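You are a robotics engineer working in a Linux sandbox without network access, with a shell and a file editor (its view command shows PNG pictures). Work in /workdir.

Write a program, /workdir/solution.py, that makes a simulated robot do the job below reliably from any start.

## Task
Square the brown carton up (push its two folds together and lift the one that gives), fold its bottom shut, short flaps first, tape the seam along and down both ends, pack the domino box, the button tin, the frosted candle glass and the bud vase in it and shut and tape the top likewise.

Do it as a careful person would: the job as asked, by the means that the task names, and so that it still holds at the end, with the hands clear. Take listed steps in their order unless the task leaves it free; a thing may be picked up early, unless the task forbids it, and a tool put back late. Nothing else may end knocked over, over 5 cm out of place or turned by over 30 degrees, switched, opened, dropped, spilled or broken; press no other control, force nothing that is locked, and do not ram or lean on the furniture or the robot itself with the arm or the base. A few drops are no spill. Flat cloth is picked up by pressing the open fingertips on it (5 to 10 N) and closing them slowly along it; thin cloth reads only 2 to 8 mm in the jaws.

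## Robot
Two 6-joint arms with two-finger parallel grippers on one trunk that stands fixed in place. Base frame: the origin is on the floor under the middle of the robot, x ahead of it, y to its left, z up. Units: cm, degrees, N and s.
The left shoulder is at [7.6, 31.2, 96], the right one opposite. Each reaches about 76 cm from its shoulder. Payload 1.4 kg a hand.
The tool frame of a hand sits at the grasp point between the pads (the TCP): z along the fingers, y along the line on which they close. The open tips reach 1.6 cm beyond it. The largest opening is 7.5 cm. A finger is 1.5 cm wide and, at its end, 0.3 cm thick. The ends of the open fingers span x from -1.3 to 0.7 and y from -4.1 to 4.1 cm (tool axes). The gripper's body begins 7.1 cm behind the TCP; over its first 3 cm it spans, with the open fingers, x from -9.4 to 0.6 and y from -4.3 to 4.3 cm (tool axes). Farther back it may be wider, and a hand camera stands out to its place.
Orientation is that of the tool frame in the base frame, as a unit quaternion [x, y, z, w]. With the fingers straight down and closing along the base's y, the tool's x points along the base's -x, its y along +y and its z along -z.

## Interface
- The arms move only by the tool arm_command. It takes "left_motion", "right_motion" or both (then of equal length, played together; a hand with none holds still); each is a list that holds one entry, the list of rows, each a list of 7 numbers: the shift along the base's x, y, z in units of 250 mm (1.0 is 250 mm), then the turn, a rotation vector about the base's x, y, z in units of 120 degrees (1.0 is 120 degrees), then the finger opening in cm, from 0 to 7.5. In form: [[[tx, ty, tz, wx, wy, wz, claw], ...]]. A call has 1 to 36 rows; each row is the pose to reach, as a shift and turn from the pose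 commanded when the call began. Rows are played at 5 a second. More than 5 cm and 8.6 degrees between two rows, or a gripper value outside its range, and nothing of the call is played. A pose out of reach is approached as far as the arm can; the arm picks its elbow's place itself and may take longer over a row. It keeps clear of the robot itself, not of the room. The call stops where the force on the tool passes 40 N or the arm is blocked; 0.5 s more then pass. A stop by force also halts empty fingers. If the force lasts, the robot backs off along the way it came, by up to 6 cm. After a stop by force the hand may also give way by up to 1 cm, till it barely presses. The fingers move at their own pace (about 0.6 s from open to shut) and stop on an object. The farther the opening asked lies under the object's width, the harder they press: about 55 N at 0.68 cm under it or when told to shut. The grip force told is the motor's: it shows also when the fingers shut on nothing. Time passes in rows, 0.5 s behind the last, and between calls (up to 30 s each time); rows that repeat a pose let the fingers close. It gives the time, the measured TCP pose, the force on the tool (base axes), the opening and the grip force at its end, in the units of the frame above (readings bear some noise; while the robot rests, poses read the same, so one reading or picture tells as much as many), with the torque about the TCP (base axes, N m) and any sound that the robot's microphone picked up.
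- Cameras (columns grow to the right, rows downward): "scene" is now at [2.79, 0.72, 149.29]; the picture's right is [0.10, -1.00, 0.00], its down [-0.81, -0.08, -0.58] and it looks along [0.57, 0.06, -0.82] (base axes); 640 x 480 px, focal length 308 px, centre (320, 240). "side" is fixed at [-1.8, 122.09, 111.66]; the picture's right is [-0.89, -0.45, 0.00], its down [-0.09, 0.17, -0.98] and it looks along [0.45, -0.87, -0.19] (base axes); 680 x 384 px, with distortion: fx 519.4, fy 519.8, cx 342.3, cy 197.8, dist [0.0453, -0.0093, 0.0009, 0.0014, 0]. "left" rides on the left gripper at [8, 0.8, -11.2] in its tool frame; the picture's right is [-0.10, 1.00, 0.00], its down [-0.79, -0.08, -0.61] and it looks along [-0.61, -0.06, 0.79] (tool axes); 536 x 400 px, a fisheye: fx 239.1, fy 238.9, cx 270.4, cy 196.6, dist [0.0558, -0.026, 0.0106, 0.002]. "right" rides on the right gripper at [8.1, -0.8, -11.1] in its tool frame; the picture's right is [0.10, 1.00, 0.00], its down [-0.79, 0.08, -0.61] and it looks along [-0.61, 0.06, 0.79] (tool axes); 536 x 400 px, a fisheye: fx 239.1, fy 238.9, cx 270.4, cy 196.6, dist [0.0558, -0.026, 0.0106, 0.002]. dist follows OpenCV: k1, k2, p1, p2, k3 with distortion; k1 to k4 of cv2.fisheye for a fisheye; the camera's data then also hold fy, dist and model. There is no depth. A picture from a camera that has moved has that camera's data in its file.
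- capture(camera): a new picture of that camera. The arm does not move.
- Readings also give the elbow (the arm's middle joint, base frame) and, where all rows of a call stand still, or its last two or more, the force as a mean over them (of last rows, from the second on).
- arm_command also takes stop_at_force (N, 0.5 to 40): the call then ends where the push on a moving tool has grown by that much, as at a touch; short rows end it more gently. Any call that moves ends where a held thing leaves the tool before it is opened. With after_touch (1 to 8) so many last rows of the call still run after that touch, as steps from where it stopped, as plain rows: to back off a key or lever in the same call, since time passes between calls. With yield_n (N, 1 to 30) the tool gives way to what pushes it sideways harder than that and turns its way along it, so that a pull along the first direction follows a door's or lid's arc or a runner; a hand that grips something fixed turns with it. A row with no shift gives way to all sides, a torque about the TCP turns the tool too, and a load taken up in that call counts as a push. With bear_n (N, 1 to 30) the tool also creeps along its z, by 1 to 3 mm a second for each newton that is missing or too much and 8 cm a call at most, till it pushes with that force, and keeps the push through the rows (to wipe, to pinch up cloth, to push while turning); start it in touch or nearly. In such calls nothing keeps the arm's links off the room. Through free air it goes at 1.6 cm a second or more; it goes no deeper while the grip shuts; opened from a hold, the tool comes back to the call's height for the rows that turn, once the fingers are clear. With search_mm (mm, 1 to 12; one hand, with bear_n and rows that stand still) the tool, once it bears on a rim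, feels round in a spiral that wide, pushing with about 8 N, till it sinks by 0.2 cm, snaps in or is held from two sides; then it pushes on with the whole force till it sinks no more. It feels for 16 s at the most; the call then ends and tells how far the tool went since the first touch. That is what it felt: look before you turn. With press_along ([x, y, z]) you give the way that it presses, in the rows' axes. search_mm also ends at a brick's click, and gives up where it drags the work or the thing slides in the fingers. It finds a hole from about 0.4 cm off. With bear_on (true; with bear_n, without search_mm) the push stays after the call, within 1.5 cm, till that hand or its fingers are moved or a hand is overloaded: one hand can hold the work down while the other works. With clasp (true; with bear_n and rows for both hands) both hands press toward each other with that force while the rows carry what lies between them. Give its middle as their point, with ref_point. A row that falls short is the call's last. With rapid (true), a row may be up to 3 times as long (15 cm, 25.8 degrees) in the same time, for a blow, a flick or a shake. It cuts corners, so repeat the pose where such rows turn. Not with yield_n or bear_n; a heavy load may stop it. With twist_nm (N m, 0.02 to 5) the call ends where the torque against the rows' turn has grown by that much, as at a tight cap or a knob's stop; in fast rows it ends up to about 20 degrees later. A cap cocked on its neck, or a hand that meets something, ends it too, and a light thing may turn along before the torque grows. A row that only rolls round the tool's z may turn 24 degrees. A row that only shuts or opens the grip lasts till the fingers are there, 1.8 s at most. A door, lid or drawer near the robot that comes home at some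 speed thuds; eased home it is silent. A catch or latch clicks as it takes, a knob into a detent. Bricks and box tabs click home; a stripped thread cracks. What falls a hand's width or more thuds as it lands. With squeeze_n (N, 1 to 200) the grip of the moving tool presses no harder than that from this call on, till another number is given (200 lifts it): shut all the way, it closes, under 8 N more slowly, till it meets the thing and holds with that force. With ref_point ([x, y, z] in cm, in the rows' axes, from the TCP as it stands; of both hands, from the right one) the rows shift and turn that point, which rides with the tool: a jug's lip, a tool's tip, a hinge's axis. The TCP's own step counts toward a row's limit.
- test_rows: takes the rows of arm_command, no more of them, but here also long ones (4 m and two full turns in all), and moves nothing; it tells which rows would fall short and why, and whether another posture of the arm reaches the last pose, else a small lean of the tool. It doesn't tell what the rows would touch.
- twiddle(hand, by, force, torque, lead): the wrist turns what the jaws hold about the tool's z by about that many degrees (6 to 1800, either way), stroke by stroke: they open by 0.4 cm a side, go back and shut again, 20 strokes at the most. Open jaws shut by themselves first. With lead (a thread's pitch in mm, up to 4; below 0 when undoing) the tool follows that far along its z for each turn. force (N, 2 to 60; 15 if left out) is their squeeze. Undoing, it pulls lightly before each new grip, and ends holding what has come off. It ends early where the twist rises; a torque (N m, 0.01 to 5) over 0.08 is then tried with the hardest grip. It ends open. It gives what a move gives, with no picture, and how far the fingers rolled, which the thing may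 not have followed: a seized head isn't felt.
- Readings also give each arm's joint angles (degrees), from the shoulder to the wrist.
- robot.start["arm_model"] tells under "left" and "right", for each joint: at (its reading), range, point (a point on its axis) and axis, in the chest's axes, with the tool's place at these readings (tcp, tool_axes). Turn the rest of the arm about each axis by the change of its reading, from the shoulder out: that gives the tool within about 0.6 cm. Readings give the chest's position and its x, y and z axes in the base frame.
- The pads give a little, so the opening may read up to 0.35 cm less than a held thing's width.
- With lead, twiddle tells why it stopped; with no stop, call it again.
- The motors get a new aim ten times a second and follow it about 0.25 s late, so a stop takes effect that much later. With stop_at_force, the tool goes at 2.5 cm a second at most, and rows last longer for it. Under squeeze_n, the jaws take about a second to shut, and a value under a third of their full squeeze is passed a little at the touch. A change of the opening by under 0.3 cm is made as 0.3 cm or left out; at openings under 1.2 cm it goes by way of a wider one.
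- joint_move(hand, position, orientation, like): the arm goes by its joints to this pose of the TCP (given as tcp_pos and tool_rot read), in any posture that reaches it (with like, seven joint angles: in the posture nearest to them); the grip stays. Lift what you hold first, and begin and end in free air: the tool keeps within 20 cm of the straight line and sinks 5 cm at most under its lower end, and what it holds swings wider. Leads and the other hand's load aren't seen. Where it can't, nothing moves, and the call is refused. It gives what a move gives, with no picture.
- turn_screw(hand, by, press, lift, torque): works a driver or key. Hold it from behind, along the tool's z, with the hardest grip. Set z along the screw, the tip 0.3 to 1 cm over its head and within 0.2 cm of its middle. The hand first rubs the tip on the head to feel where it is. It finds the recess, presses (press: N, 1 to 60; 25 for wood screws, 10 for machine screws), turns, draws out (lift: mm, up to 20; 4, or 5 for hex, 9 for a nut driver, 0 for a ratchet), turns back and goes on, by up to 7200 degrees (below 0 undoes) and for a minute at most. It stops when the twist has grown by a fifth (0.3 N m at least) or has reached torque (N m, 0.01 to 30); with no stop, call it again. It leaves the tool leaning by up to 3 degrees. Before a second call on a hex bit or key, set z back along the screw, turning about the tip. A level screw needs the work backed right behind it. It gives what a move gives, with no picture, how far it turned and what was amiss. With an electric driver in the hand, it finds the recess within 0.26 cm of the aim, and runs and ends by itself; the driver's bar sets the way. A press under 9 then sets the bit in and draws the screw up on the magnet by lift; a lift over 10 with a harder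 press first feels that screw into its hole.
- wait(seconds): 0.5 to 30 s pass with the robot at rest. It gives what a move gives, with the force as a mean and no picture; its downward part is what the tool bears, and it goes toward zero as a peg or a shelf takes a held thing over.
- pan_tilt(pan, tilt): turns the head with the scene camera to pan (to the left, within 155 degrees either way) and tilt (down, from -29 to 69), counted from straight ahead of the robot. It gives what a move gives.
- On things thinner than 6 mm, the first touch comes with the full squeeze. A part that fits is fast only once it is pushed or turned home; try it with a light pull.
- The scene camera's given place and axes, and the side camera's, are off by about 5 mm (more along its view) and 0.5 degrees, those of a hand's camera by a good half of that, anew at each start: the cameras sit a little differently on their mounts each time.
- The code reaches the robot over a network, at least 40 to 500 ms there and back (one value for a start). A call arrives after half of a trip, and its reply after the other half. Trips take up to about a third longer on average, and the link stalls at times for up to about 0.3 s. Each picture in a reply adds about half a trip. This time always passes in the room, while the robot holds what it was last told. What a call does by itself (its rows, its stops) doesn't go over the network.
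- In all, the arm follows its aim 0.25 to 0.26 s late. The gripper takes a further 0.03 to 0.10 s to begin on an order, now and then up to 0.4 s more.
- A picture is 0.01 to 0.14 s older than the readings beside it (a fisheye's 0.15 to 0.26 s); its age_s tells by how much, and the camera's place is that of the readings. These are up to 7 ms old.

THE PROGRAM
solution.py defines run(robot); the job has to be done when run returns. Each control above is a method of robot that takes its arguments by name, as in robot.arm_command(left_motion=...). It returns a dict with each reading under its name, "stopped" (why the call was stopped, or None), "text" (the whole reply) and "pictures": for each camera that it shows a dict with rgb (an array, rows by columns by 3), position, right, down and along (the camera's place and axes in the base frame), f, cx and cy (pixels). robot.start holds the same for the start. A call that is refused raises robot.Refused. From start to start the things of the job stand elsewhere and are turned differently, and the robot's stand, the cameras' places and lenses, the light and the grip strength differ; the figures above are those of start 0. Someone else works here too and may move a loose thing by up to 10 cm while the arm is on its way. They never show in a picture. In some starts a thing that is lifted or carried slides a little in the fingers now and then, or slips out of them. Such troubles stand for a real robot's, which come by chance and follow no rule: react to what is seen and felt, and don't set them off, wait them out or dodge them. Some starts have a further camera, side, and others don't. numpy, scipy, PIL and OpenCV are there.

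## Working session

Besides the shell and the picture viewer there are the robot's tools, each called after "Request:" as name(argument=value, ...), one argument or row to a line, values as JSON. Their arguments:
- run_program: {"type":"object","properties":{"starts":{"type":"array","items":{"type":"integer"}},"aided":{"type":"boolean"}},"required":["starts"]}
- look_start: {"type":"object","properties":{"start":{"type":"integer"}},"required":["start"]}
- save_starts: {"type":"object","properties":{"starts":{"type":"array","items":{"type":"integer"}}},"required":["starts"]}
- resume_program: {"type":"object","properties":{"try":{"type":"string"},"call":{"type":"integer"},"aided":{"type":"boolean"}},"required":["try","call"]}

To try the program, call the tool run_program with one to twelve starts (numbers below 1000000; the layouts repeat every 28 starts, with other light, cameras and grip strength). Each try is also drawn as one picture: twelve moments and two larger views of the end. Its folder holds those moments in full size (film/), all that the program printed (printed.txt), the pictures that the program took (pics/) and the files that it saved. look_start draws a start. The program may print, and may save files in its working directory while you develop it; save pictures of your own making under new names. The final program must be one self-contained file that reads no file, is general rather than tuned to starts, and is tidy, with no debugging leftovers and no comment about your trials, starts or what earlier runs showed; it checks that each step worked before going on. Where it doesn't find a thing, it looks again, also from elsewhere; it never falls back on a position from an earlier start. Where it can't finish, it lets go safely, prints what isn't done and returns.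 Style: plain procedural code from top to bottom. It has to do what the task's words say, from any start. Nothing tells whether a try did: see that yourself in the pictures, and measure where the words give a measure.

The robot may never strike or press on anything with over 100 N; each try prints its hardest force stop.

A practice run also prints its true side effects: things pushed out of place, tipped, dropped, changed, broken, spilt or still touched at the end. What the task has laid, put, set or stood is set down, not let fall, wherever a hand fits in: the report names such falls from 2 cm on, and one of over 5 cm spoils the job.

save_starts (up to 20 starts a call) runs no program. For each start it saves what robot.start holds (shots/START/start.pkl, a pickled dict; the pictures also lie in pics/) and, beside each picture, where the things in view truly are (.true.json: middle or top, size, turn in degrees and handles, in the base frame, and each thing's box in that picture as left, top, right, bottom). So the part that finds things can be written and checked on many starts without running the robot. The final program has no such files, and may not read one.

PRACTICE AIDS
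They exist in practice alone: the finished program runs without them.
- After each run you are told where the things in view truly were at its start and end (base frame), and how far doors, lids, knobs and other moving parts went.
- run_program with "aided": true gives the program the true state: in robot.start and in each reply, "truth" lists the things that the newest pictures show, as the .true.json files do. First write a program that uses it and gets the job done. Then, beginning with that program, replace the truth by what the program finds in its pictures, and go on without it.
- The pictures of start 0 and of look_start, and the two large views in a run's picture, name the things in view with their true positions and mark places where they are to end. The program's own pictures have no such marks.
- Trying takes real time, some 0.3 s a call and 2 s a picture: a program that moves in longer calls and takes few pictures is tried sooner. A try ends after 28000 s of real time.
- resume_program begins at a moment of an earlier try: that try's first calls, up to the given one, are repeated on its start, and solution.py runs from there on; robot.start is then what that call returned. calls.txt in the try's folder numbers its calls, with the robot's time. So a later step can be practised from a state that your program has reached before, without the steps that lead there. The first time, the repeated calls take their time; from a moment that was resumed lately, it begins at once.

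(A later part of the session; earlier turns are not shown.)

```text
truly, at the start (base frame, cm): domino box middle [54.4, 31.1, 75.7], turned -58.0 degrees; brown carton inside top [33.4, -1.6, 81.8], turned -114.0 degrees; button tin middle [54.2, 14.6, 75.7], turned -144.0 degrees; frosted candle glass middle [55.0, -20.2, 77.2], turned -23.0 degrees; bud vase middle [46.9, -23.5, 77.6], turned 163.0 degrees; tall shaker middle [31.5, 26.0, 78.7], turned -81.0 degrees; brown carton left bottom flap middle [31.1, 3.3, 74.8], turned to 0.0 degrees (shut 90.0, open 0.0); brown carton front bottom flap middle [29.3, 0.2, 74.2], turned to 0.0 degrees (shut 90.0, open 0.0); brown carton left wall middle [38.9, -0.2, 74.8], turned to 2.0 degrees (shut 90.0, open 0.0); red tape gun middle [39.9, -40.8, 76.9], turned 6.0 degrees; brown carton left top flap middle [46.7, -3.6, 74.8], turned to 0.0 degrees (shut 90.0, open 0.0); brown carton front top flap middle [45.6, -7.0, 74.2], turned to 0.0 degrees (shut 90.0, open 0.0); brown carton right top flap middle [37.8, -23.7, 74.4], turned to -0.0 degrees (shut 90.0, open 0.0); brown carton back bottom flap middle [23.3, -13.5, 75.1], turned to 0.0 degrees (shut 90.0, open 0.0); short shaker middle [27.5, 40.0, 76.7], turned -101.0 degrees; brown carton right wall middle [30.0, -20.3, 74.4], turned to 2.0 degrees (shut 90.0, open 0.0)
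truly, at the end (base frame, cm): brown carton middle [40.4, -4.0, 79.2], turned 165.0 degrees; domino box middle [45.4, 7.2, 76.3], turned -20.0 degrees; brown carton inside top [42.4, 3.4, 74.8], turned 165.0 degrees; button tin middle [43.2, 0.2, 76.3], turned 166.0 degrees; frosted candle glass middle [33.3, 1.5, 77.9], turned 52.0 degrees; bud vase middle [35.0, 9.7, 78.3], turned -48.0 degrees; short shaker middle [27.5, 40.0, 76.7], turned -101.0 degrees; red tape gun middle [39.9, -40.2, 76.9], turned 4.0 degrees; tall shaker middle [31.5, 26.0, 78.7], turned -81.0 degrees; brown carton right top flap middle [35.2, 5.5, 83.9], turned to 89.9 degrees (shut 90.0, open 0.0); brown carton back top flap middle [43.1, 7.2, 84.3], turned to 89.7 degrees (shut 90.0, open 0.0); brown carton back wall middle [44.1, 10.9, 79.2], turned to 91.5 degrees (shut 90.0, open 0.0)
truly, parts that move: brown carton left bottom flap turns from 90 (shut) to 0 (open) degrees: 0 at the start, 0 to 168 on the way, 89.7 at the end; brown carton front bottom flap turns from 90 (shut) to 0 (open) degrees: 0 at the start, -9 to 90.4 on the way, 90 at the end; brown carton left wall turns from 90 (shut) to 0 (open) degrees: 2 at the start, 2 to 125.8 on the way, 88.5 at the end; brown carton left top flap turns from 90 (shut) to 0 (open) degrees: 0 at the start, -5.7 to 137.3 on the way, 89.9 at the end; brown carton front top flap turns from 90 (shut) to 0 (open) degrees: 0 at the start, -10.5 to 90.3 on the way, 90.2 at the end; brown carton right top flap turns from 90 (shut) to 0 (open) degrees: -0 at the start, -1 to 113.1 on the way, 89.9 at the end; brown carton back bottom flap turns from 90 (shut) to 0 (open) degrees: 0 at the start, -7.1 to 90.4 on the way, 90 at the end; brown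 carton right wall turns from 90 (shut) to 0 (open) degrees: 2 at the start, 2 to 88.6 on the way, 88.5 at the end
make_room t=100: the frosted candle glass is not where it was
pack t=742: the domino box is not where it was

start 26: the program ran to its end; ended at 1298 s after 659 calls; force stops 0; side effects: none; picture: runs/125_start26/film.png
truly, at the start (base frame, cm): domino box middle [60.6, 24.4, 75.7], turned 113.0 degrees; brown carton inside top [35.5, 2.1, 81.8], turned -73.0 degrees; button tin middle [66.3, 4.5, 75.7], turned 160.0 degrees; frosted candle glass middle [43.1, -25.7, 77.2], turned 138.0 degrees; bud vase middle [65.0, -12.4, 77.6], turned -91.0 degrees; brown carton left bottom flap middle [30.6, 4.3, 74.8], turned to 0.0 degrees (shut 90.0, open 0.0); brown carton back bottom flap middle [35.7, -13.5, 75.1], turned to 0.0 degrees (shut 90.0, open 0.0); brown carton front bottom flap middle [31.2, 0.8, 74.2], turned to 0.0 degrees (shut 90.0, open 0.0); brown carton left wall middle [38.7, 6.8, 74.8], turned to 2.0 degrees (shut 90.0, open 0.0); tall shaker middle [41.5, 26.0, 78.7], turned -81.0 degrees; brown carton back wall middle [44.2, -10.9, 75.1], turned to 178.0 degrees (shut 90.0, open 0.0); brown carton left top flap middle [46.8, 9.3, 74.8], turned to 0.0 degrees (shut 90.0, open 0.0); brown carton front top flap middle [48.2, 6.1, 74.2], turned to 0.0 degrees (shut 90.0, open 0.0); brown carton back top flap middle [52.7, -8.2, 75.1], turned to 0.0 degrees (shut 90.0, open 0.0); short shaker middle [37.5, 40.0, 76.7], turned -101.0 degrees
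truly, at the end (base frame, cm): brown carton middle [43.7, -5.1, 79.2], turned 167.0 degrees; domino box middle [47.4, 4.9, 76.4], turned 166.0 degrees; brown carton inside top [45.4, 2.3, 74.8], turned 167.0 degrees; button tin middle [44.7, -1.4, 76.4], turned 170.0 degrees; frosted candle glass middle [37.9, 0.6, 77.9], turned -6.0 degrees; bud vase middle [38.4, 8.1, 78.3], turned 15.0 degrees; short shaker middle [37.5, 40.0, 76.7], turned -101.0 degrees; tall shaker middle [41.5, 26.0, 78.7], turned -81.0 degrees; red tape gun middle [49.9, -40.9, 76.9], turned 6.0 degrees; brown carton right top flap middle [38.1, 4.1, 83.9], turned to 90.0 degrees (shut 90.0, open 0.0); brown carton back top flap middle [46.0, 6.2, 84.3], turned to 90.3 degrees (shut 90.0, open 0.0); brown carton back wall middle [46.9, 9.9, 79.2], turned to 91.1 degrees (shut 90.0, open 0.0)
truly, parts that move: brown carton left bottom flap turns from 90 (shut) to 0 (open) degrees: 0 at the start, -0.8 to 171.5 on the way, 89.7 at the end; brown carton back bottom flap turns from 90 (shut) to 0 (open) degrees: 0 at the start, -7.1 to 90.6 on the way, 90 at the end; brown carton front bottom flap turns from 90 (shut) to 0 (open) degrees: 0 at the start, -5.5 to 90.5 on the way, 90 at the end; brown carton left wall turns from 90 (shut) to 0 (open) degrees: 2 at the start, 2 to 125.7 on the way, 88.9 at the end; brown carton back wall turns from 90 (shut) to 0 (open) degrees: 178 at the start, 54.4 to 178 on the way, 91.1 at the end; brown carton left top flap turns from 90 (shut) to 0 (open) degrees: 0 at the start, -5.8 to 138.6 on the way, 90 at the end; brown carton front top flap turns from 90 (shut) to 0 (open) degrees: 0 at the start, -8.2 to 90.3 on the way, 90.3 at the end; brown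 carton back top flap turns from 90 (shut) to 0 (open) degrees: 0 at the start, -2.2 to 90.3 on the way, 90.3 at the end
prepare t=103: the button tin is not where it was
prepare t=119: stopped in row 22 (left hand): the arm was blocked (hand on something 
pack t=696: the domino box does not go down to the bottom of the carton

start 37: the program ran to its end; ended at 1229 s after 590 calls; force stops 0; side effects: none; picture: runs/125_start37/film.png
truly, at the start (base frame, cm): brown carton middle [43.9, 5.3, 74.2], turned -82.0 degrees; domino box middle [63.1, 34.8, 75.7], turned -136.0 degrees; brown carton inside top [39.5, 4.7, 81.8], turned -82.0 degrees; button tin middle [67.3, 9.0, 75.7], turned 12.0 degrees; frosted candle glass middle [65.8, -6.9, 77.2], turned 120.0 degrees; bud vase middle [49.0, -24.7, 77.6], turned -51.0 degrees; brown carton left bottom flap middle [35.0, 7.6, 74.8], turned to 0.0 degrees (shut 90.0, open 0.0); tall shaker middle [41.5, 26.0, 78.7], turned -81.0 degrees; brown carton front bottom flap middle [35.1, 4.1, 74.2], turned to 0.0 degrees (shut 90.0, open 0.0); brown carton left wall middle [43.4, 8.8, 74.8], turned to 2.0 degrees (shut 90.0, open 0.0); brown carton left top flap middle [51.8, 9.9, 74.8], turned to 0.0 degrees (shut 90.0, open 0.0); brown carton front top flap middle [52.7, 6.5, 74.2], turned to 0.0 degrees (shut 90.0, open 0.0); short shaker middle [37.5, 40.0, 76.7], turned -101.0 degrees; red tape gun middle [49.9, -40.8, 76.9], turned 6.0 degrees; brown carton back bottom flap middle [37.1, -10.8, 75.1], turned to 0.0 degrees (shut 90.0, open 0.0); brown carton back wall middle [45.9, -9.6, 75.1], turned to 178.0 degrees (shut 90.0, open 0.0)
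truly, at the end (base frame, cm): brown carton middle [42.5, -4.4, 79.2], turned 170.0 degrees; domino box middle [46.3, 6.8, 76.3], turned 169.0 degrees; brown carton inside top [43.9, 3.2, 74.8], turned 170.0 degrees; button tin middle [43.8, 0.0, 76.3], turned -7.0 degrees; frosted candle glass middle [36.5, 1.3, 77.9], turned -117.0 degrees; bud vase middle [36.6, 8.8, 78.3], turned 23.0 degrees; short shaker middle [37.5, 40.0, 76.7], turned -101.0 degrees; tall shaker middle [41.5, 26.0, 78.7], turned -81.0 degrees; red tape gun middle [50.1, -41.3, 76.9], turned 5.0 degrees; brown carton back top flap middle [44.3, 7.1, 84.3], turned to 90.3 degrees (shut 90.0, open 0.0); brown carton back wall middle [45.0, 10.8, 79.2], turned to 91.4 degrees (shut 90.0, open 0.0); brown carton right top flap middle [36.5, 4.6, 83.9], turned to 90.0 degrees (shut 90.0, open 0.0)
truly, parts that move: brown carton left bottom flap turns from 90 (shut) to 0 (open) degrees: 0 at the start, 0 to 170.9 on the way, 89.7 at the end; brown carton front bottom flap turns from 90 (shut) to 0 (open) degrees: 0 at the start, -6.6 to 90.6 on the way, 90 at the end; brown carton left wall turns from 90 (shut) to 0 (open) degrees: 2 at the start, 2 to 124.4 on the way, 88.6 at the end; brown carton left top flap turns from 90 (shut) to 0 (open) degrees: 0 at the start, -5.4 to 138.6 on the way, 90 at the end; brown carton front top flap turns from 90 (shut) to 0 (open) degrees: 0 at the start, -5.2 to 90.3 on the way, 90.2 at the end; brown carton back bottom flap turns from 90 (shut) to 0 (open) degrees: 0 at the start, -8.9 to 90.5 on the way, 90 at the end; brown carton back wall turns from 90 (shut) to 0 (open) degrees: 178 at the start, 55.6 to 178 on the way, 91.4 at the end; brown carton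 right bottom flap turns from 90 (shut) to 0 (open) degrees: -0 at the start, -0 to 166.9 on the way, 89.8 at the end

start 41: the program ran to its end; ended at 1190 s after 547 calls; force stops 0; side effects: none; picture: runs/125_start41/film.png
truly, at the start (base frame, cm): brown carton middle [49.2, -6.9, 74.2], turned -101.0 degrees; domino box middle [63.2, 26.3, 75.7], turned -28.0 degrees; brown carton inside top [44.8, -6.1, 81.8], turned -101.0 degrees; button tin middle [68.8, 7.1, 75.7], turned -26.0 degrees; frosted candle glass middle [69.7, -9.1, 77.2], turned -125.0 degrees; bud vase middle [68.3, -19.2, 77.6], turned 23.0 degrees; brown carton back bottom flap middle [37.7, -20.0, 75.1], turned to 0.0 degrees (shut 90.0, open 0.0); brown carton right bottom flap middle [37.4, -23.5, 74.4], turned to -0.0 degrees (shut 90.0, open 0.0); tall shaker middle [46.5, 21.0, 78.7], turned -81.0 degrees; brown carton front bottom flap middle [40.5, -5.2, 74.2], turned to 0.0 degrees (shut 90.0, open 0.0); brown carton left bottom flap middle [41.5, -1.9, 74.8], turned to 0.0 degrees (shut 90.0, open 0.0); brown carton back wall middle [46.4, -21.6, 75.1], turned to 178.0 degrees (shut 90.0, open 0.0); brown carton left wall middle [49.9, -3.5, 74.8], turned to 2.0 degrees (shut 90.0, open 0.0); short shaker middle [42.5, 35.0, 76.7], turned -101.0 degrees; brown carton back top flap middle [55.1, -23.3, 75.1], turned to 0.0 degrees (shut 90.0, open 0.0); brown carton front top flap middle [57.9, -8.6, 74.2], turned to 0.0 degrees (shut 90.0, open 0.0)
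truly, at the end (base frame, cm): brown carton middle [44.4, -7.3, 79.2], turned 166.0 degrees; domino box middle [48.8, 3.3, 76.3], turned -15.0 degrees; brown carton inside top [46.2, 0.2, 74.8], turned 166.0 degrees; button tin middle [46.1, -3.3, 76.3], turned -15.0 degrees; frosted candle glass middle [38.2, -2.1, 77.9], turned 21.0 degrees; bud vase middle [38.6, 6.3, 78.3], turned 156.0 degrees; short shaker middle [42.5, 35.0, 76.7], turned -101.0 degrees; tall shaker middle [46.5, 21.0, 78.7], turned -81.0 degrees; red tape gun middle [53.6, -45.0, 76.9], turned 8.0 degrees
truly, parts that move: brown carton back bottom flap turns from 90 (shut) to 0 (open) degrees: 0 at the start, -7 to 90.6 on the way, 90 at the end; brown carton right bottom flap turns from 90 (shut) to 0 (open) degrees: -0 at the start, -0 to 168.9 on the way, 89.7 at the end; brown carton front bottom flap turns from 90 (shut) to 0 (open) degrees: 0 at the start, -6.8 to 90.7 on the way, 90 at the end; brown carton left bottom flap turns from 90 (shut) to 0 (open) degrees: 0 at the start, -0.4 to 171 on the way, 89.7 at the end; brown carton back wall turns from 90 (shut) to 0 (open) degrees: 178 at the start, 56.6 to 178 on the way, 90.8 at the end; brown carton left wall turns from 90 (shut) to 0 (open) degrees: 2 at the start, 2 to 123.4 on the way, 89.2 at the end; brown carton back top flap turns from 90 (shut) to 0 (open) degrees: 0 at the start, -0.9 to 90.3 on the way, 90.2 at the end; brown carton front top flap turns from 90 (shut) to 0 (open) degrees: 0 at the start, -11.9 to 90.4 on the way, 90.2 at the end

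start 43: the program ran to its end; ended at 2248 s after 1049 calls; force stops 0; side effects: none; picture: runs/125_start43/film.png
truly, at the start (base frame, cm): brown carton middle [39.5, 5.5, 74.2], turned -90.0 degrees; domino box middle [47.0, 43.0, 75.7], turned 43.0 degrees; brown carton inside top [35.0, 5.5, 81.8], turned -90.0 degrees; button tin middle [58.7, 15.3, 75.7], turned 113.0 degrees; frosted candle glass middle [57.9, -3.8, 77.2], turned -149.0 degrees; bud vase middle [46.5, -23.7, 77.6], turned -178.0 degrees; tall shaker middle [36.5, 26.0, 78.7], turned -81.0 degrees; brown carton left bottom flap middle [31.0, 9.0, 74.8], turned to 0.0 degrees (shut 90.0, open 0.0); brown carton left wall middle [39.5, 9.0, 74.8], turned to 2.0 degrees (shut 90.0, open 0.0); brown carton front bottom flap middle [30.6, 5.5, 74.2], turned to 0.0 degrees (shut 90.0, open 0.0); red tape gun middle [44.9, -40.8, 76.9], turned 6.0 degrees; brown carton left top flap middle [48.0, 9.0, 74.8], turned to 0.0 degrees (shut 90.0, open 0.0); short shaker middle [32.5, 40.0, 76.7], turned -101.0 degrees; brown carton front top flap middle [48.4, 5.5, 74.2], turned to 0.0 degrees (shut 90.0, open 0.0); brown carton back bottom flap middle [30.6, -9.5, 75.1], turned to 0.0 degrees (shut 90.0, open 0.0); brown carton back wall middle [39.5, -9.5, 75.1], turned to 178.0 degrees (shut 90.0, open 0.0)
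truly, at the end (base frame, cm): brown carton middle [42.2, -4.8, 79.2], turned 168.0 degrees; domino box middle [46.5, 6.6, 76.3], turned -12.0 degrees; brown carton inside top [43.8, 2.7, 74.8], turned 168.0 degrees; button tin middle [44.5, 0.2, 76.3], turned 170.0 degrees; frosted candle glass middle [35.0, 1.5, 77.9], turned -33.0 degrees; bud vase middle [36.1, 9.5, 78.3], turned -94.0 degrees; short shaker middle [32.5, 40.0, 76.7], turned -101.0 degrees; tall shaker middle [36.5, 26.0, 78.7], turned -81.0 degrees; red tape gun middle [44.9, -40.9, 76.9], turned 11.0 degrees; brown carton back top flap middle [44.2, 6.6, 84.3], turned to 90.3 degrees (shut 90.0, open 0.0); brown carton right top flap middle [36.4, 4.4, 83.9], turned to 90.0 degrees (shut 90.0, open 0.0); brown carton back wall middle [45.0, 10.3, 79.2], turned to 91.6 degrees (shut 90.0, open 0.0)
truly, parts that move: brown carton left bottom flap turns from 90 (shut) to 0 (open) degrees: 0 at the start, -0.7 to 167.2 on the way, 89.7 at the end; brown carton left wall turns from 90 (shut) to 0 (open) degrees: 2 at the start, 2 to 124.8 on the way, 88.4 at the end; brown carton front bottom flap turns from 90 (shut) to 0 (open) degrees: 0 at the start, -4.2 to 90.3 on the way, 90 at the end; brown carton left top flap turns from 90 (shut) to 0 (open) degrees: 0 at the start, -5.6 to 135.4 on the way, 90 at the end; brown carton front top flap turns from 90 (shut) to 0 (open) degrees: 0 at the start, -16.8 to 90.3 on the way, 90.3 at the end; brown carton back bottom flap turns from 90 (shut) to 0 (open) degrees: 0 at the start, -2.1 to 90.3 on the way, 90 at the end; brown carton back wall turns from 90 (shut) to 0 (open) degrees: 178 at the start, 55.2 to 178 on the way, 91.6 at the end; brown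 carton right bottom flap turns from 90 (shut) to 0 (open) degrees: -0 at the start, -2.9 to 156.8 on the way, 89.7 at the end
make_room t=126: the frosted candle glass is not where it was
open_carton t=236: a flap was missed
open_carton t=258: a flap was missed
open_carton t=330: a flap was missed
open_carton t=351: a flap was missed
open_carton t=423: a flap was missed
open_carton t=444: a flap was missed
open_carton t=480: stopped in row 5 (right hand): the held thing left the tool; the comma
seal t=1684: a finger has slipped off its flap
seal t=1736: a finger has slipped off its flap
seal t=1788: a finger has slipped off its flap
seal t=1840: a finger has slipped off its flap
seal t=1892: a finger has slipped off its flap
seal t=1943: a finger has slipped off its flap
seal t=2020: a finger has slipped off its flap
seal t=2072: a finger has slipped off its flap
seal t=2123: a finger has slipped off its flap
seal t=2174: a finger has slipped off its flap
GAVE UP seal

start 47: the program ran to its end; ended at 370 s after 195 calls; force stops 0; side effects: none; picture: runs/125_start47/film.png
truly, at the start (base frame, cm): brown carton middle [49.5, -4.5, 74.2], turned -90.0 degrees; domino box middle [53.4, 31.6, 75.7], turned -55.0 degrees; brown carton inside top [45.0, -4.5, 81.8], turned -90.0 degrees; button tin middle [66.3, 23.3, 75.7], turned 60.0 degrees; frosted candle glass middle [68.0, -36.0, 77.2], turned 98.0 degrees; bud vase middle [66.4, -12.7, 77.6], turned -132.0 degrees; brown carton back bottom flap middle [40.6, -19.5, 75.1], turned to 0.0 degrees (shut 90.0, open 0.0); brown carton front bottom flap middle [40.6, -4.5, 74.2], turned to 0.0 degrees (shut 90.0, open 0.0); brown carton left bottom flap middle [41.0, -1.0, 74.8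], turned to 0.0 degrees (shut 90.0, open 0.0); brown carton back wall middle [49.5, -19.5, 75.1], turned to 178.0 degrees (shut 90.0, open 0.0); short shaker middle [42.5, 30.0, 76.7], turned -101.0 degrees; brown carton left wall middle [49.5, -1.0, 74.8], turned to 2.0 degrees (shut 90.0, open 0.0); brown carton back top flap middle [58.4, -19.5, 75.1], turned to 0.0 degrees (shut 90.0, open 0.0); brown carton front top flap middle [58.4, -4.5, 74.2], turned to 0.0 degrees (shut 90.0, open 0.0); brown carton left top flap middle [58.0, -1.0, 74.8], turned to 0.0 degrees (shut 90.0, open 0.0); tall shaker middle [46.5, 16.0, 78.7], turned -81.0 degrees
truly, at the end (base frame, cm): brown carton middle [59.2, 5.5, 86.6], turned 166.0 degrees; domino box middle [53.4, 31.6, 75.7], turned -55.0 degrees; brown carton inside top [57.3, -1.9, 91.1], turned 166.0 degrees; button tin middle [66.3, 23.3, 75.7], turned 60.0 degrees; frosted candle glass middle [68.0, -36.0, 77.2], turned 98.0 degrees; bud vase middle [66.4, -12.7, 77.6], turned -132.0 degrees; short shaker middle [42.5, 30.0, 76.7], turned -101.0 degrees; red tape gun middle [54.4, -48.6, 76.9], turned 8.0 degrees; brown carton back bottom flap middle [53.1, -8.5, 95.5], turned to 1.1 degrees (shut 90.0, open 0.0); tall shaker middle [46.4, 16.3, 78.7], turned -81.0 degrees; brown carton back wall middle [53.1, -8.6, 86.6], turned to 99.4 degrees (shut 90.0, open 0.0)
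truly, parts that move: brown carton back bottom flap turns from 90 (shut) to 0 (open) degrees: 0 at the start, -6.8 to 7 on the way, 1.1 at the end; brown carton front bottom flap turns from 90 (shut) to 0 (open) degrees: 0 at the start, -10.3 to 0 on the way, -1.6 at the end; brown carton left bottom flap turns from 90 (shut) to 0 (open) degrees: 0 at the start, -2.1 to 51.7 on the way, 24.3 at the end; brown carton back wall turns from 90 (shut) to 0 (open) degrees: 178 at the start, 56.4 to 178 on the way, 99.4 at the end; brown carton left wall turns from 90 (shut) to 0 (open) degrees: 2 at the start, 2 to 123.6 on the way, 80.6 at the end; brown carton back top flap turns from 90 (shut) to 0 (open) degrees: 0 at the start, -0.1 to 16.3 on the way, 2.8 at the end; brown carton front top flap turns from 90 (shut) to 0 (open) degrees: 0 at the start, 0 to 0 on the way, 0 at the end; brown carton left top flap turns from 90 (shut) to 0 (open) degrees: 0 at the start, -2 to 0 on the way, -0.5 at the end
move_gun t=20: the tape gun is not where it was
open_carton t=188: a flap was missed
open_carton t=202: a flap was missed
open_carton t=215: a flap was missed
open_carton t=229: a flap was missed
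open_carton t=242: a flap was missed
open_carton t=255: a flap was missed
open_carton t=269: a flap was missed
open_carton t=282: a flap was missed
open_carton t=295: a flap was missed
open_carton t=308: a flap was missed
open_carton t=322: a flap was missed
open_carton t=336: a flap was missed
GAVE UP open_carton
move_gun t=345: the tape gun is not where it was
```

```bash
cd /workdir; grep -h '^press' runs/125_*/log.txt | head -0; for s in 20 25 49 54 4 21 22 26 37 41 43; do echo "$s: $(grep -h '^press' runs/125_start$s/log.txt | cut -c7- | tr '\n' '|')"; done; grep -v '^#' runs/125_start20/log.txt | awk '/MARK 20 /{f=1} f' | cut -c1-200 | head -80
```

```text
20: 0.2 4.6 -0.3|0.6 4.6 -0.3|0.3 4.7 -0.3|0.4 4.7 -0.6|0.3 4.7 -1.0|0.4 4.7 -1.3|0.2 4.5 -1.7|-0.3 4.5 -1.9|-0.4 4.4 -1.5|0.4 4.7 -1.1|0.2 4.5 -1.5|
25: 0.3 5.2 -0.3|
49: -0.0 5.9 -0.3|
54: 0.2 6.0 -0.3|
4: 0.1 5.8 -0.3|0.4 6.0 -0.3|
21: -0.0 6.0 -0.3|0.3 5.9 -0.3|0.1 5.9 -0.6|
22: -0.2 5.0 -0.3|0.1 5.0 -0.3|0.5 5.2 -0.3|
26: 0.1 6.0 -0.3|0.3 6.0 -0.3|
37: 0.3 5.5 -0.3|0.0 5.7 -0.3|
41: 0.2 5.6 -0.3|0.4 5.7 -0.3|
43: 0.6 5.0 -0.3|1.2 4.7 -0.3|0.7 5.1 -0.3|1.8 4.8 -0.3|1.7 4.8 -1.3|1.7 4.8 -2.3|1.6 4.8 -2.3|1.6 4.8 -2.3|1.8 4.8 -2.3|1.7 4.8 -2.3|1.6 4.8 -2.3|1.7 4.8 -2.3|1.8 4.8 -2.3|
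MARK 20 shut_long_flaps  527 t=1046
    see 3631/0.88 (1) [39.2 -1.9 79.1] turn -4.9 shear -3.9 flaps [22.0, 1.0, 86.0, 98.0] ERR [-0.8  0.6 -0.5] -0.7 max 1.5
     wall 88.6 bot - - - - top - - 80 -
     wall 88.6 bot 90 90 90 90 top -7 25 80 86 [40.  -2.4 79.2] -4.1
     wall 88.6 bot 90 90 90 90 top -2 25 80 86 [45.2 -3.6 79.2] 76.9
     wall 88.6 bot 90 90 90 90 top -2 25 80 86 [45.2 -3.5 79.2] 77.6
MARK 20 shut_long_flaps  535 t=1069
    see 2488/0.95 877/0.27 (2) [44.8 -3.1 79.1] turn 77.1 shear -3.9 flaps [30.0, 7.0, 84.0, 80.0]
     wall 88.6 bot 90 90 90 - top -1 25 80 86 [45.5 -2.6 79.2] 78.4
    push 6.8 2.0 5.2 0.1
     wall 88.6 bot 90 90 90 - top -1 26 81 86 [45.5 -2.7 79.2] 78.3
    push 8.5 3.3 5.4 0.1
     wall 88.5 bot 90 90 90 - top -1 28 81 86 [45.5 -2.7 79.2] 78.3
    push 10.8 4.6 5.3 0.1
     wall 88.5 bot 90 90 90 - top -1 38 84 87 [45.5 -2.7 79.2] 78.3
    push 24.2 4.4 5.6 0.0
     wall 88.5 bot 90 90 90 - top -1 53 86 88 [45.5 -2.6 79.2] 78.4
    push 43.6 3.5 5.6 0.0
     wall 88.5 bot 90 90 90 - top -1 60 87 88 [45.5 -2.6 79.2] 78.4
    push 53.5 3.7 5.4 0.0
     wall 88.5 bot 90 90 90 - top -1 66 88 89 [45.5 -2.6 79.2] 78.4
    push 62.4 4.1 5.2 0.1
     wall 88.5 bot 90 90 90 - top -1 76 88 89 [45.5 -2.6 79.2] 78.4
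    push 72.9 4.3 5.2 0.2
     wall 88.5 bot 90 90 90 - top -1 90 90 90 [45.5 -2.6 79.2] 78.4
     wall 88.5 bot - 90 90 - top -1 45 85 88 [45.5 -2.6 79.2] 78.4
MARK 20 shut_long_flaps  550 t=1094
    see 2720/0.95 2705/0.96 (2) [45.  -2.2 79.1] turn 77.5 shear -3.9 flaps [50.0, 7.0, 84.0, 83.0]
     wall 88.5 bot - 90 90 - top 11 45 85 88 [45.4 -2.8 79.2] 78.0
    push -11.7 3.5 5.6 0.0
     wall 88.5 bot - 90 90 - top 14 45 85 88 [45.4 -2.8 79.2] 78.0
    push -6.8 4.4 5.4 0.0
     wall 88.5 bot - 90 90 - top 19 45 85 88 [45.4 -2.8 79.3] 78.0
    push 1.4 4.9 5.3 0.1
     wall 88.6 bot - 90 90 - top 22 45 85 88 [45.4 -2.6 79.4] 78.0
    push 7.3 5.7 5.4 0.1
     wall 88.7 bot - 90 90 - top 28 45 86 88 [45.4 -2.8 79.2] 77.6
    push 15.1 6.2 5.8 0.0
     wall 88.7 bot - 90 90 - top 40 45 87 88 [45.4 -2.8 79.2] 77.6
    push 29.1 6.0 5.5 0.0
     wall 88.7 bot - 90 90 - top 51 45 88 88 [45.4 -2.8 79.2] 77.6
    push 40.7 6.0 5.2 0.1
     wall 88.7 bot 90 90 90 - top 60 45 88 88 [45.4 -2.8 79.2] 77.6
    push 55.0 5.7 4.8 0.4
     wall 88.7 bot 90 90 90 - top 66 45 89 88 [45.4 -2.8 79.2] 77.6
    push 66.3 5.8 4.6 0.8
     wall 88.7 bot 90 90 - - top 80 45 89 89 [45.4 -2.8 79.2] 77.6
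    push 83.9 5.1 4.5 1.3
     wall 88.7 bot 90 90 - - top 90 45 90 90 [45.4 -2.8 79.2] 77.6
     wall 88.7 bot 90 90 - - top 46 45 88 88 [45.4 -2.8 79.2] 77.6
MARK 20 shut_long_flaps  567 t=1121
    see 3170/0.97 3065/0.88 (2) [45.  -2.2 79.1] turn 77.1 shear -3.9 flaps [50.0, 45.0, 84.0, 87.0]
MARK 21 seal  568 t=1121
    see 3173/0.97 (1) [45.  -2.2 79.1] turn 77.3 shear -3.9 flaps [50.0, 45.0, 84.0, 88.0]
    look tall [-0.2, 0.5] -1; short [-0.3, 0.4] -2; gun [-0.5, 1.3] -1
hand sees tape gun 7.5 [0.8 0.4 0. ] 1.5 [ 0. -0. -0.]
hand sees tape gun 7.4 [0.6 0.6 0. ] 1.5 [-0.1  0.2 -0. ]
width tape gun 22.1
    red tape gun c=[49.3, -52.6, 77.0] y=28.0 t=2
    see 3173/0.97 (1) [45.  -2.2 79.1] turn 77.3 shear -3.9 flaps [50.0, 45.0, 84.0, 88.0]
     wall 88.7 bot 90 90 90 - top 90 89 90 90 [45.4 -2.8 79.2] 77.6
press 0.3 4.7 -0.3
held 4.3 [45.3 -2.4 76.6 -3.9 90.  90.  90.  90. ] [ 0.3 -0.1 -0.8]
IN 
Trouble: the flaps do not lie shut
MARK 21 seal  596 t=1193
    see 3240/0.97 (1) [45.  -2.2 79.1] turn 77.3 shear -3.9 flaps [58.0, 50.0, 84.0, 88.0]
    look tall [-0.2, 0.5] -0; short [-0.3, 0.5] -1; gun [-0.6, 1.4] -0
hand sees tape gun 7.7 [1.  0.3 0. ] 0.8 [ 0.1 -0.2 -0. ]
hand sees tape gun 7.5 [0.8 0.4 0. ] 0.8 [-0.  0. -0.]
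width tape gun 22.1
    red tape gun c=[49.6, -52.5, 77.0] y=26.0 t=2
    see 3265/0.97 (1) [45.  -2.2 79.1] turn 77.7 shear -3.9 flaps [58.0, 50.0, 84.0, 88.0]
     wall 88.7 bot 90 90 90 - top 90 90 90 90 [45.4 -2.8 79.2] 77.6
press 0.4 4.7 -0.6
held 4.1 [45.3 -2.4 76.6 -3.9 90.  90.  90.  90. ] [ 0.2 -0.1 -1.1]
IN 
Trouble: the flaps do not lie shut
MARK 21 seal  624 t=1264
    see 3254/0.97 (1) [45.1 -2.4 79.1] turn 77.3 shear -3.9 flaps [58.0, 50.0, 84.0, 89.0]
```

View /workdir/runs/125_start20/film.png

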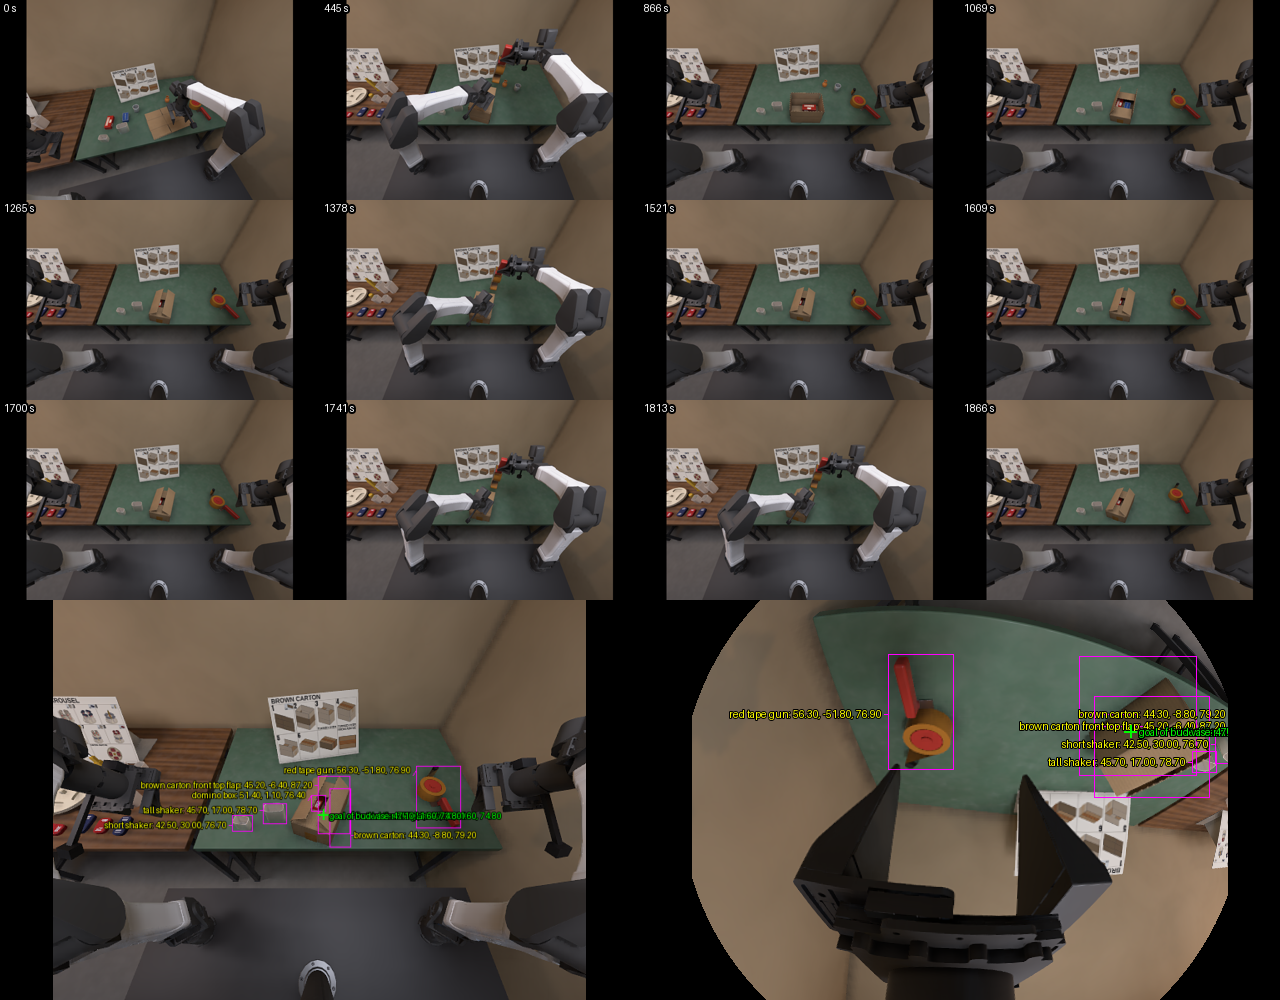

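```bash
cd /workdir && grep -h '^held' runs/12[0-5]_*/log.txt | awk '{print $2}' | sort -n | tr '\n' ' '; echo; grep -v '^#' runs/125_start21/log.txt | awk '/MARK 21 /{f=1} f' | cut -c1-200 | head -40;  grep -n 'Trouble' runs/125_start21/log.txt | head
```

```text
2.9 3.0 3.1 3.3 3.8 3.9 4.1 4.2 4.3 5.8 6.0 6.1 6.3 6.3 6.3 6.3 6.4 6.7 6.7 6.7 6.8 6.8 6.8 6.8 6.9 6.9 7.0 7.1 7.1 7.1 7.3 7.4 7.4 7.4 7.5 7.5 7.5 7.6 7.7 7.7 7.7 7.8 7.8 7.8 7.9 8.1 8.1 8.1 8.2 8.2 8.2 8.3 8.4 8.4 8.4 8.4 8.4 8.5 8.5 8.5 8.5 8.5 8.5 8.6 8.7 8.7 8.8 9.4 9.5 9.5 9.8 9.9 
MARK 21 seal  581 t=1172
    see 4599/0.98 (1) [43.1  5.6 79.1] turn 88.2 shear -2.0 flaps [46.0, 47.0, 83.0, 85.0] ERR [-0.2  0.4 -0.1] -1.1 max 0.6
     wall 88.6 bot - - - - top - 46 - 88 [43.2  5.2 79.2] 88.9
    body [43.3  5.1 79.2] long [-1.0, 0.05, 0.0] across [0.03, 1.0, 0.0]
    body [43.3  2.6 79.2] long [-0.98, 0.22, 0.0] across [0.2, 0.98, 0.0]
    body [43.3  2.6 79.2] long [-0.98, 0.22, 0.0] across [0.2, 0.98, 0.0]
MARK 21 seal  587 t=1189
    see 4578/0.98 4577/0.98 (2) [43.3  3.  79.1] turn 77.9 shear -2.0 flaps [47.0, 47.0, 83.0, 85.0] ERR [-0.1  0.3 -0.1] -1.1 max 0.6
     wall 88.6 bot - - - - top - 46 - 88 [43.3  2.6 79.2] 78.4
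    look tall [-0.2, 0.8] -2; short [-0.4, 1.1] 2; gun [0.1, -0.2] 2
hand sees tape gun 6.6 [0.2 0.  0. ] -2.2 [ 0.1 -0.1 -0. ]
hand sees tape gun 6.5 [0.2 0.  0. ] -3.0 [ 0.1 -0.1  0. ]
width tape gun 21.7
    red tape gun c=[37.4, -45.4, 76.9] y=31.0 t=0
    see 4588/0.97 (1) [43.2  3.  79.1] turn 77.9 shear -2.0 flaps [47.0, 47.0, 83.0, 85.0] ERR [-0.1  0.3 -0.1] -1.1 max 0.6
     wall 88.6 bot - - - - top - 46 - 88 [43.3  2.6 79.2] 78.4
     wall 88.6 bot 90 90 90 - top 90 86 90 90 [43.3  2.6 79.2] 78.4
press 0.3 5.9 -0.3
held 8.2 [43.1  3.  77.3 -2.  90.  72.  90.  90. ] [-0.1  0.  -0.6]
IN 
Trouble: the flaps do not lie shut
MARK 21 seal  615 t=1263
    see 4643/0.99 (1) [43.4  3.  79.1] turn 77.9 shear -2.0 flaps [50.0, 53.0, 86.0, 85.0] ERR [-0.   0.3 -0.1] -1.1 max 0.6
     wall 88.6 bot - - - - top - 48 - 88 [43.3  2.6 79.2] 78.4
    look tall [-0.2, 0.8] -2; short [-0.4, 1.1] 1; gun [0.0, -0.3] 0
hand sees tape gun 6.8 [0.5 0.2 0. ] -1.5 [ 0.  -0.1 -0. ]
hand sees tape gun 6.6 [0.4 0.2 0. ] -1.5 [ 0. -0.  0.]
width tape gun 21.7
    red tape gun c=[37.7, -45.9, 76.9] y=32.0 t=0
    see 4656/0.98 (1) [43.3  3.  79.1] turn 77.9 shear -2.0 flaps [50.0, 53.0, 86.0, 85.0] ERR [-0.1  0.3 -0.1] -1.1 max 0.5
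     wall 88.6 bot - - - - top - 48 - 88 [43.3  2.6 79.2] 78.4
     wall 88.6 bot 90 90 90 - top 90 87 90 90 [43.3  2.6 79.2] 78.4
press 0.1 5.9 -0.6
held 7.8 [43.1  3.  77.3 -2.  90.  72.  90.  90. ] [-0.2  0.  -0.6]
IN 
Trouble: the flaps do not lie shut
Trouble: stopped in row 24 (right hand): the held thing left the tool; the commanded pose is now the measured one
MARK 21 seal  637 t=1324
    see 4663/0.99 (1) [43.4  3.  79.1] turn 77.3 shear -2.0 flaps [49.0, 54.0, 86.0, 85.0] ERR [-0.1  0.3 -0.1] -1.4 max 0.6
     wall 88.6 bot - - - - top - 49 - 88 [43.5  2.6 79.2] 78.4
105:Trouble: the bud vase is not where it was
119:Trouble: the frosted candle glass is not where it was
219:Trouble: stopped in row 7 (left hand): the held thing left the tool; the commanded pose is now the measured one
1175:Trouble: the flaps do not lie shut
1218:Trouble: the flaps do not lie shut
1221:Trouble: stopped in row 24 (right hand): the held thing left the tool; the commanded pose is now the measured one
1241:Trouble: not found: tape gun
1261:Trouble: not found: tape gun
1281:Trouble: not found: tape gun
1301:Trouble: not found: tape gun
```

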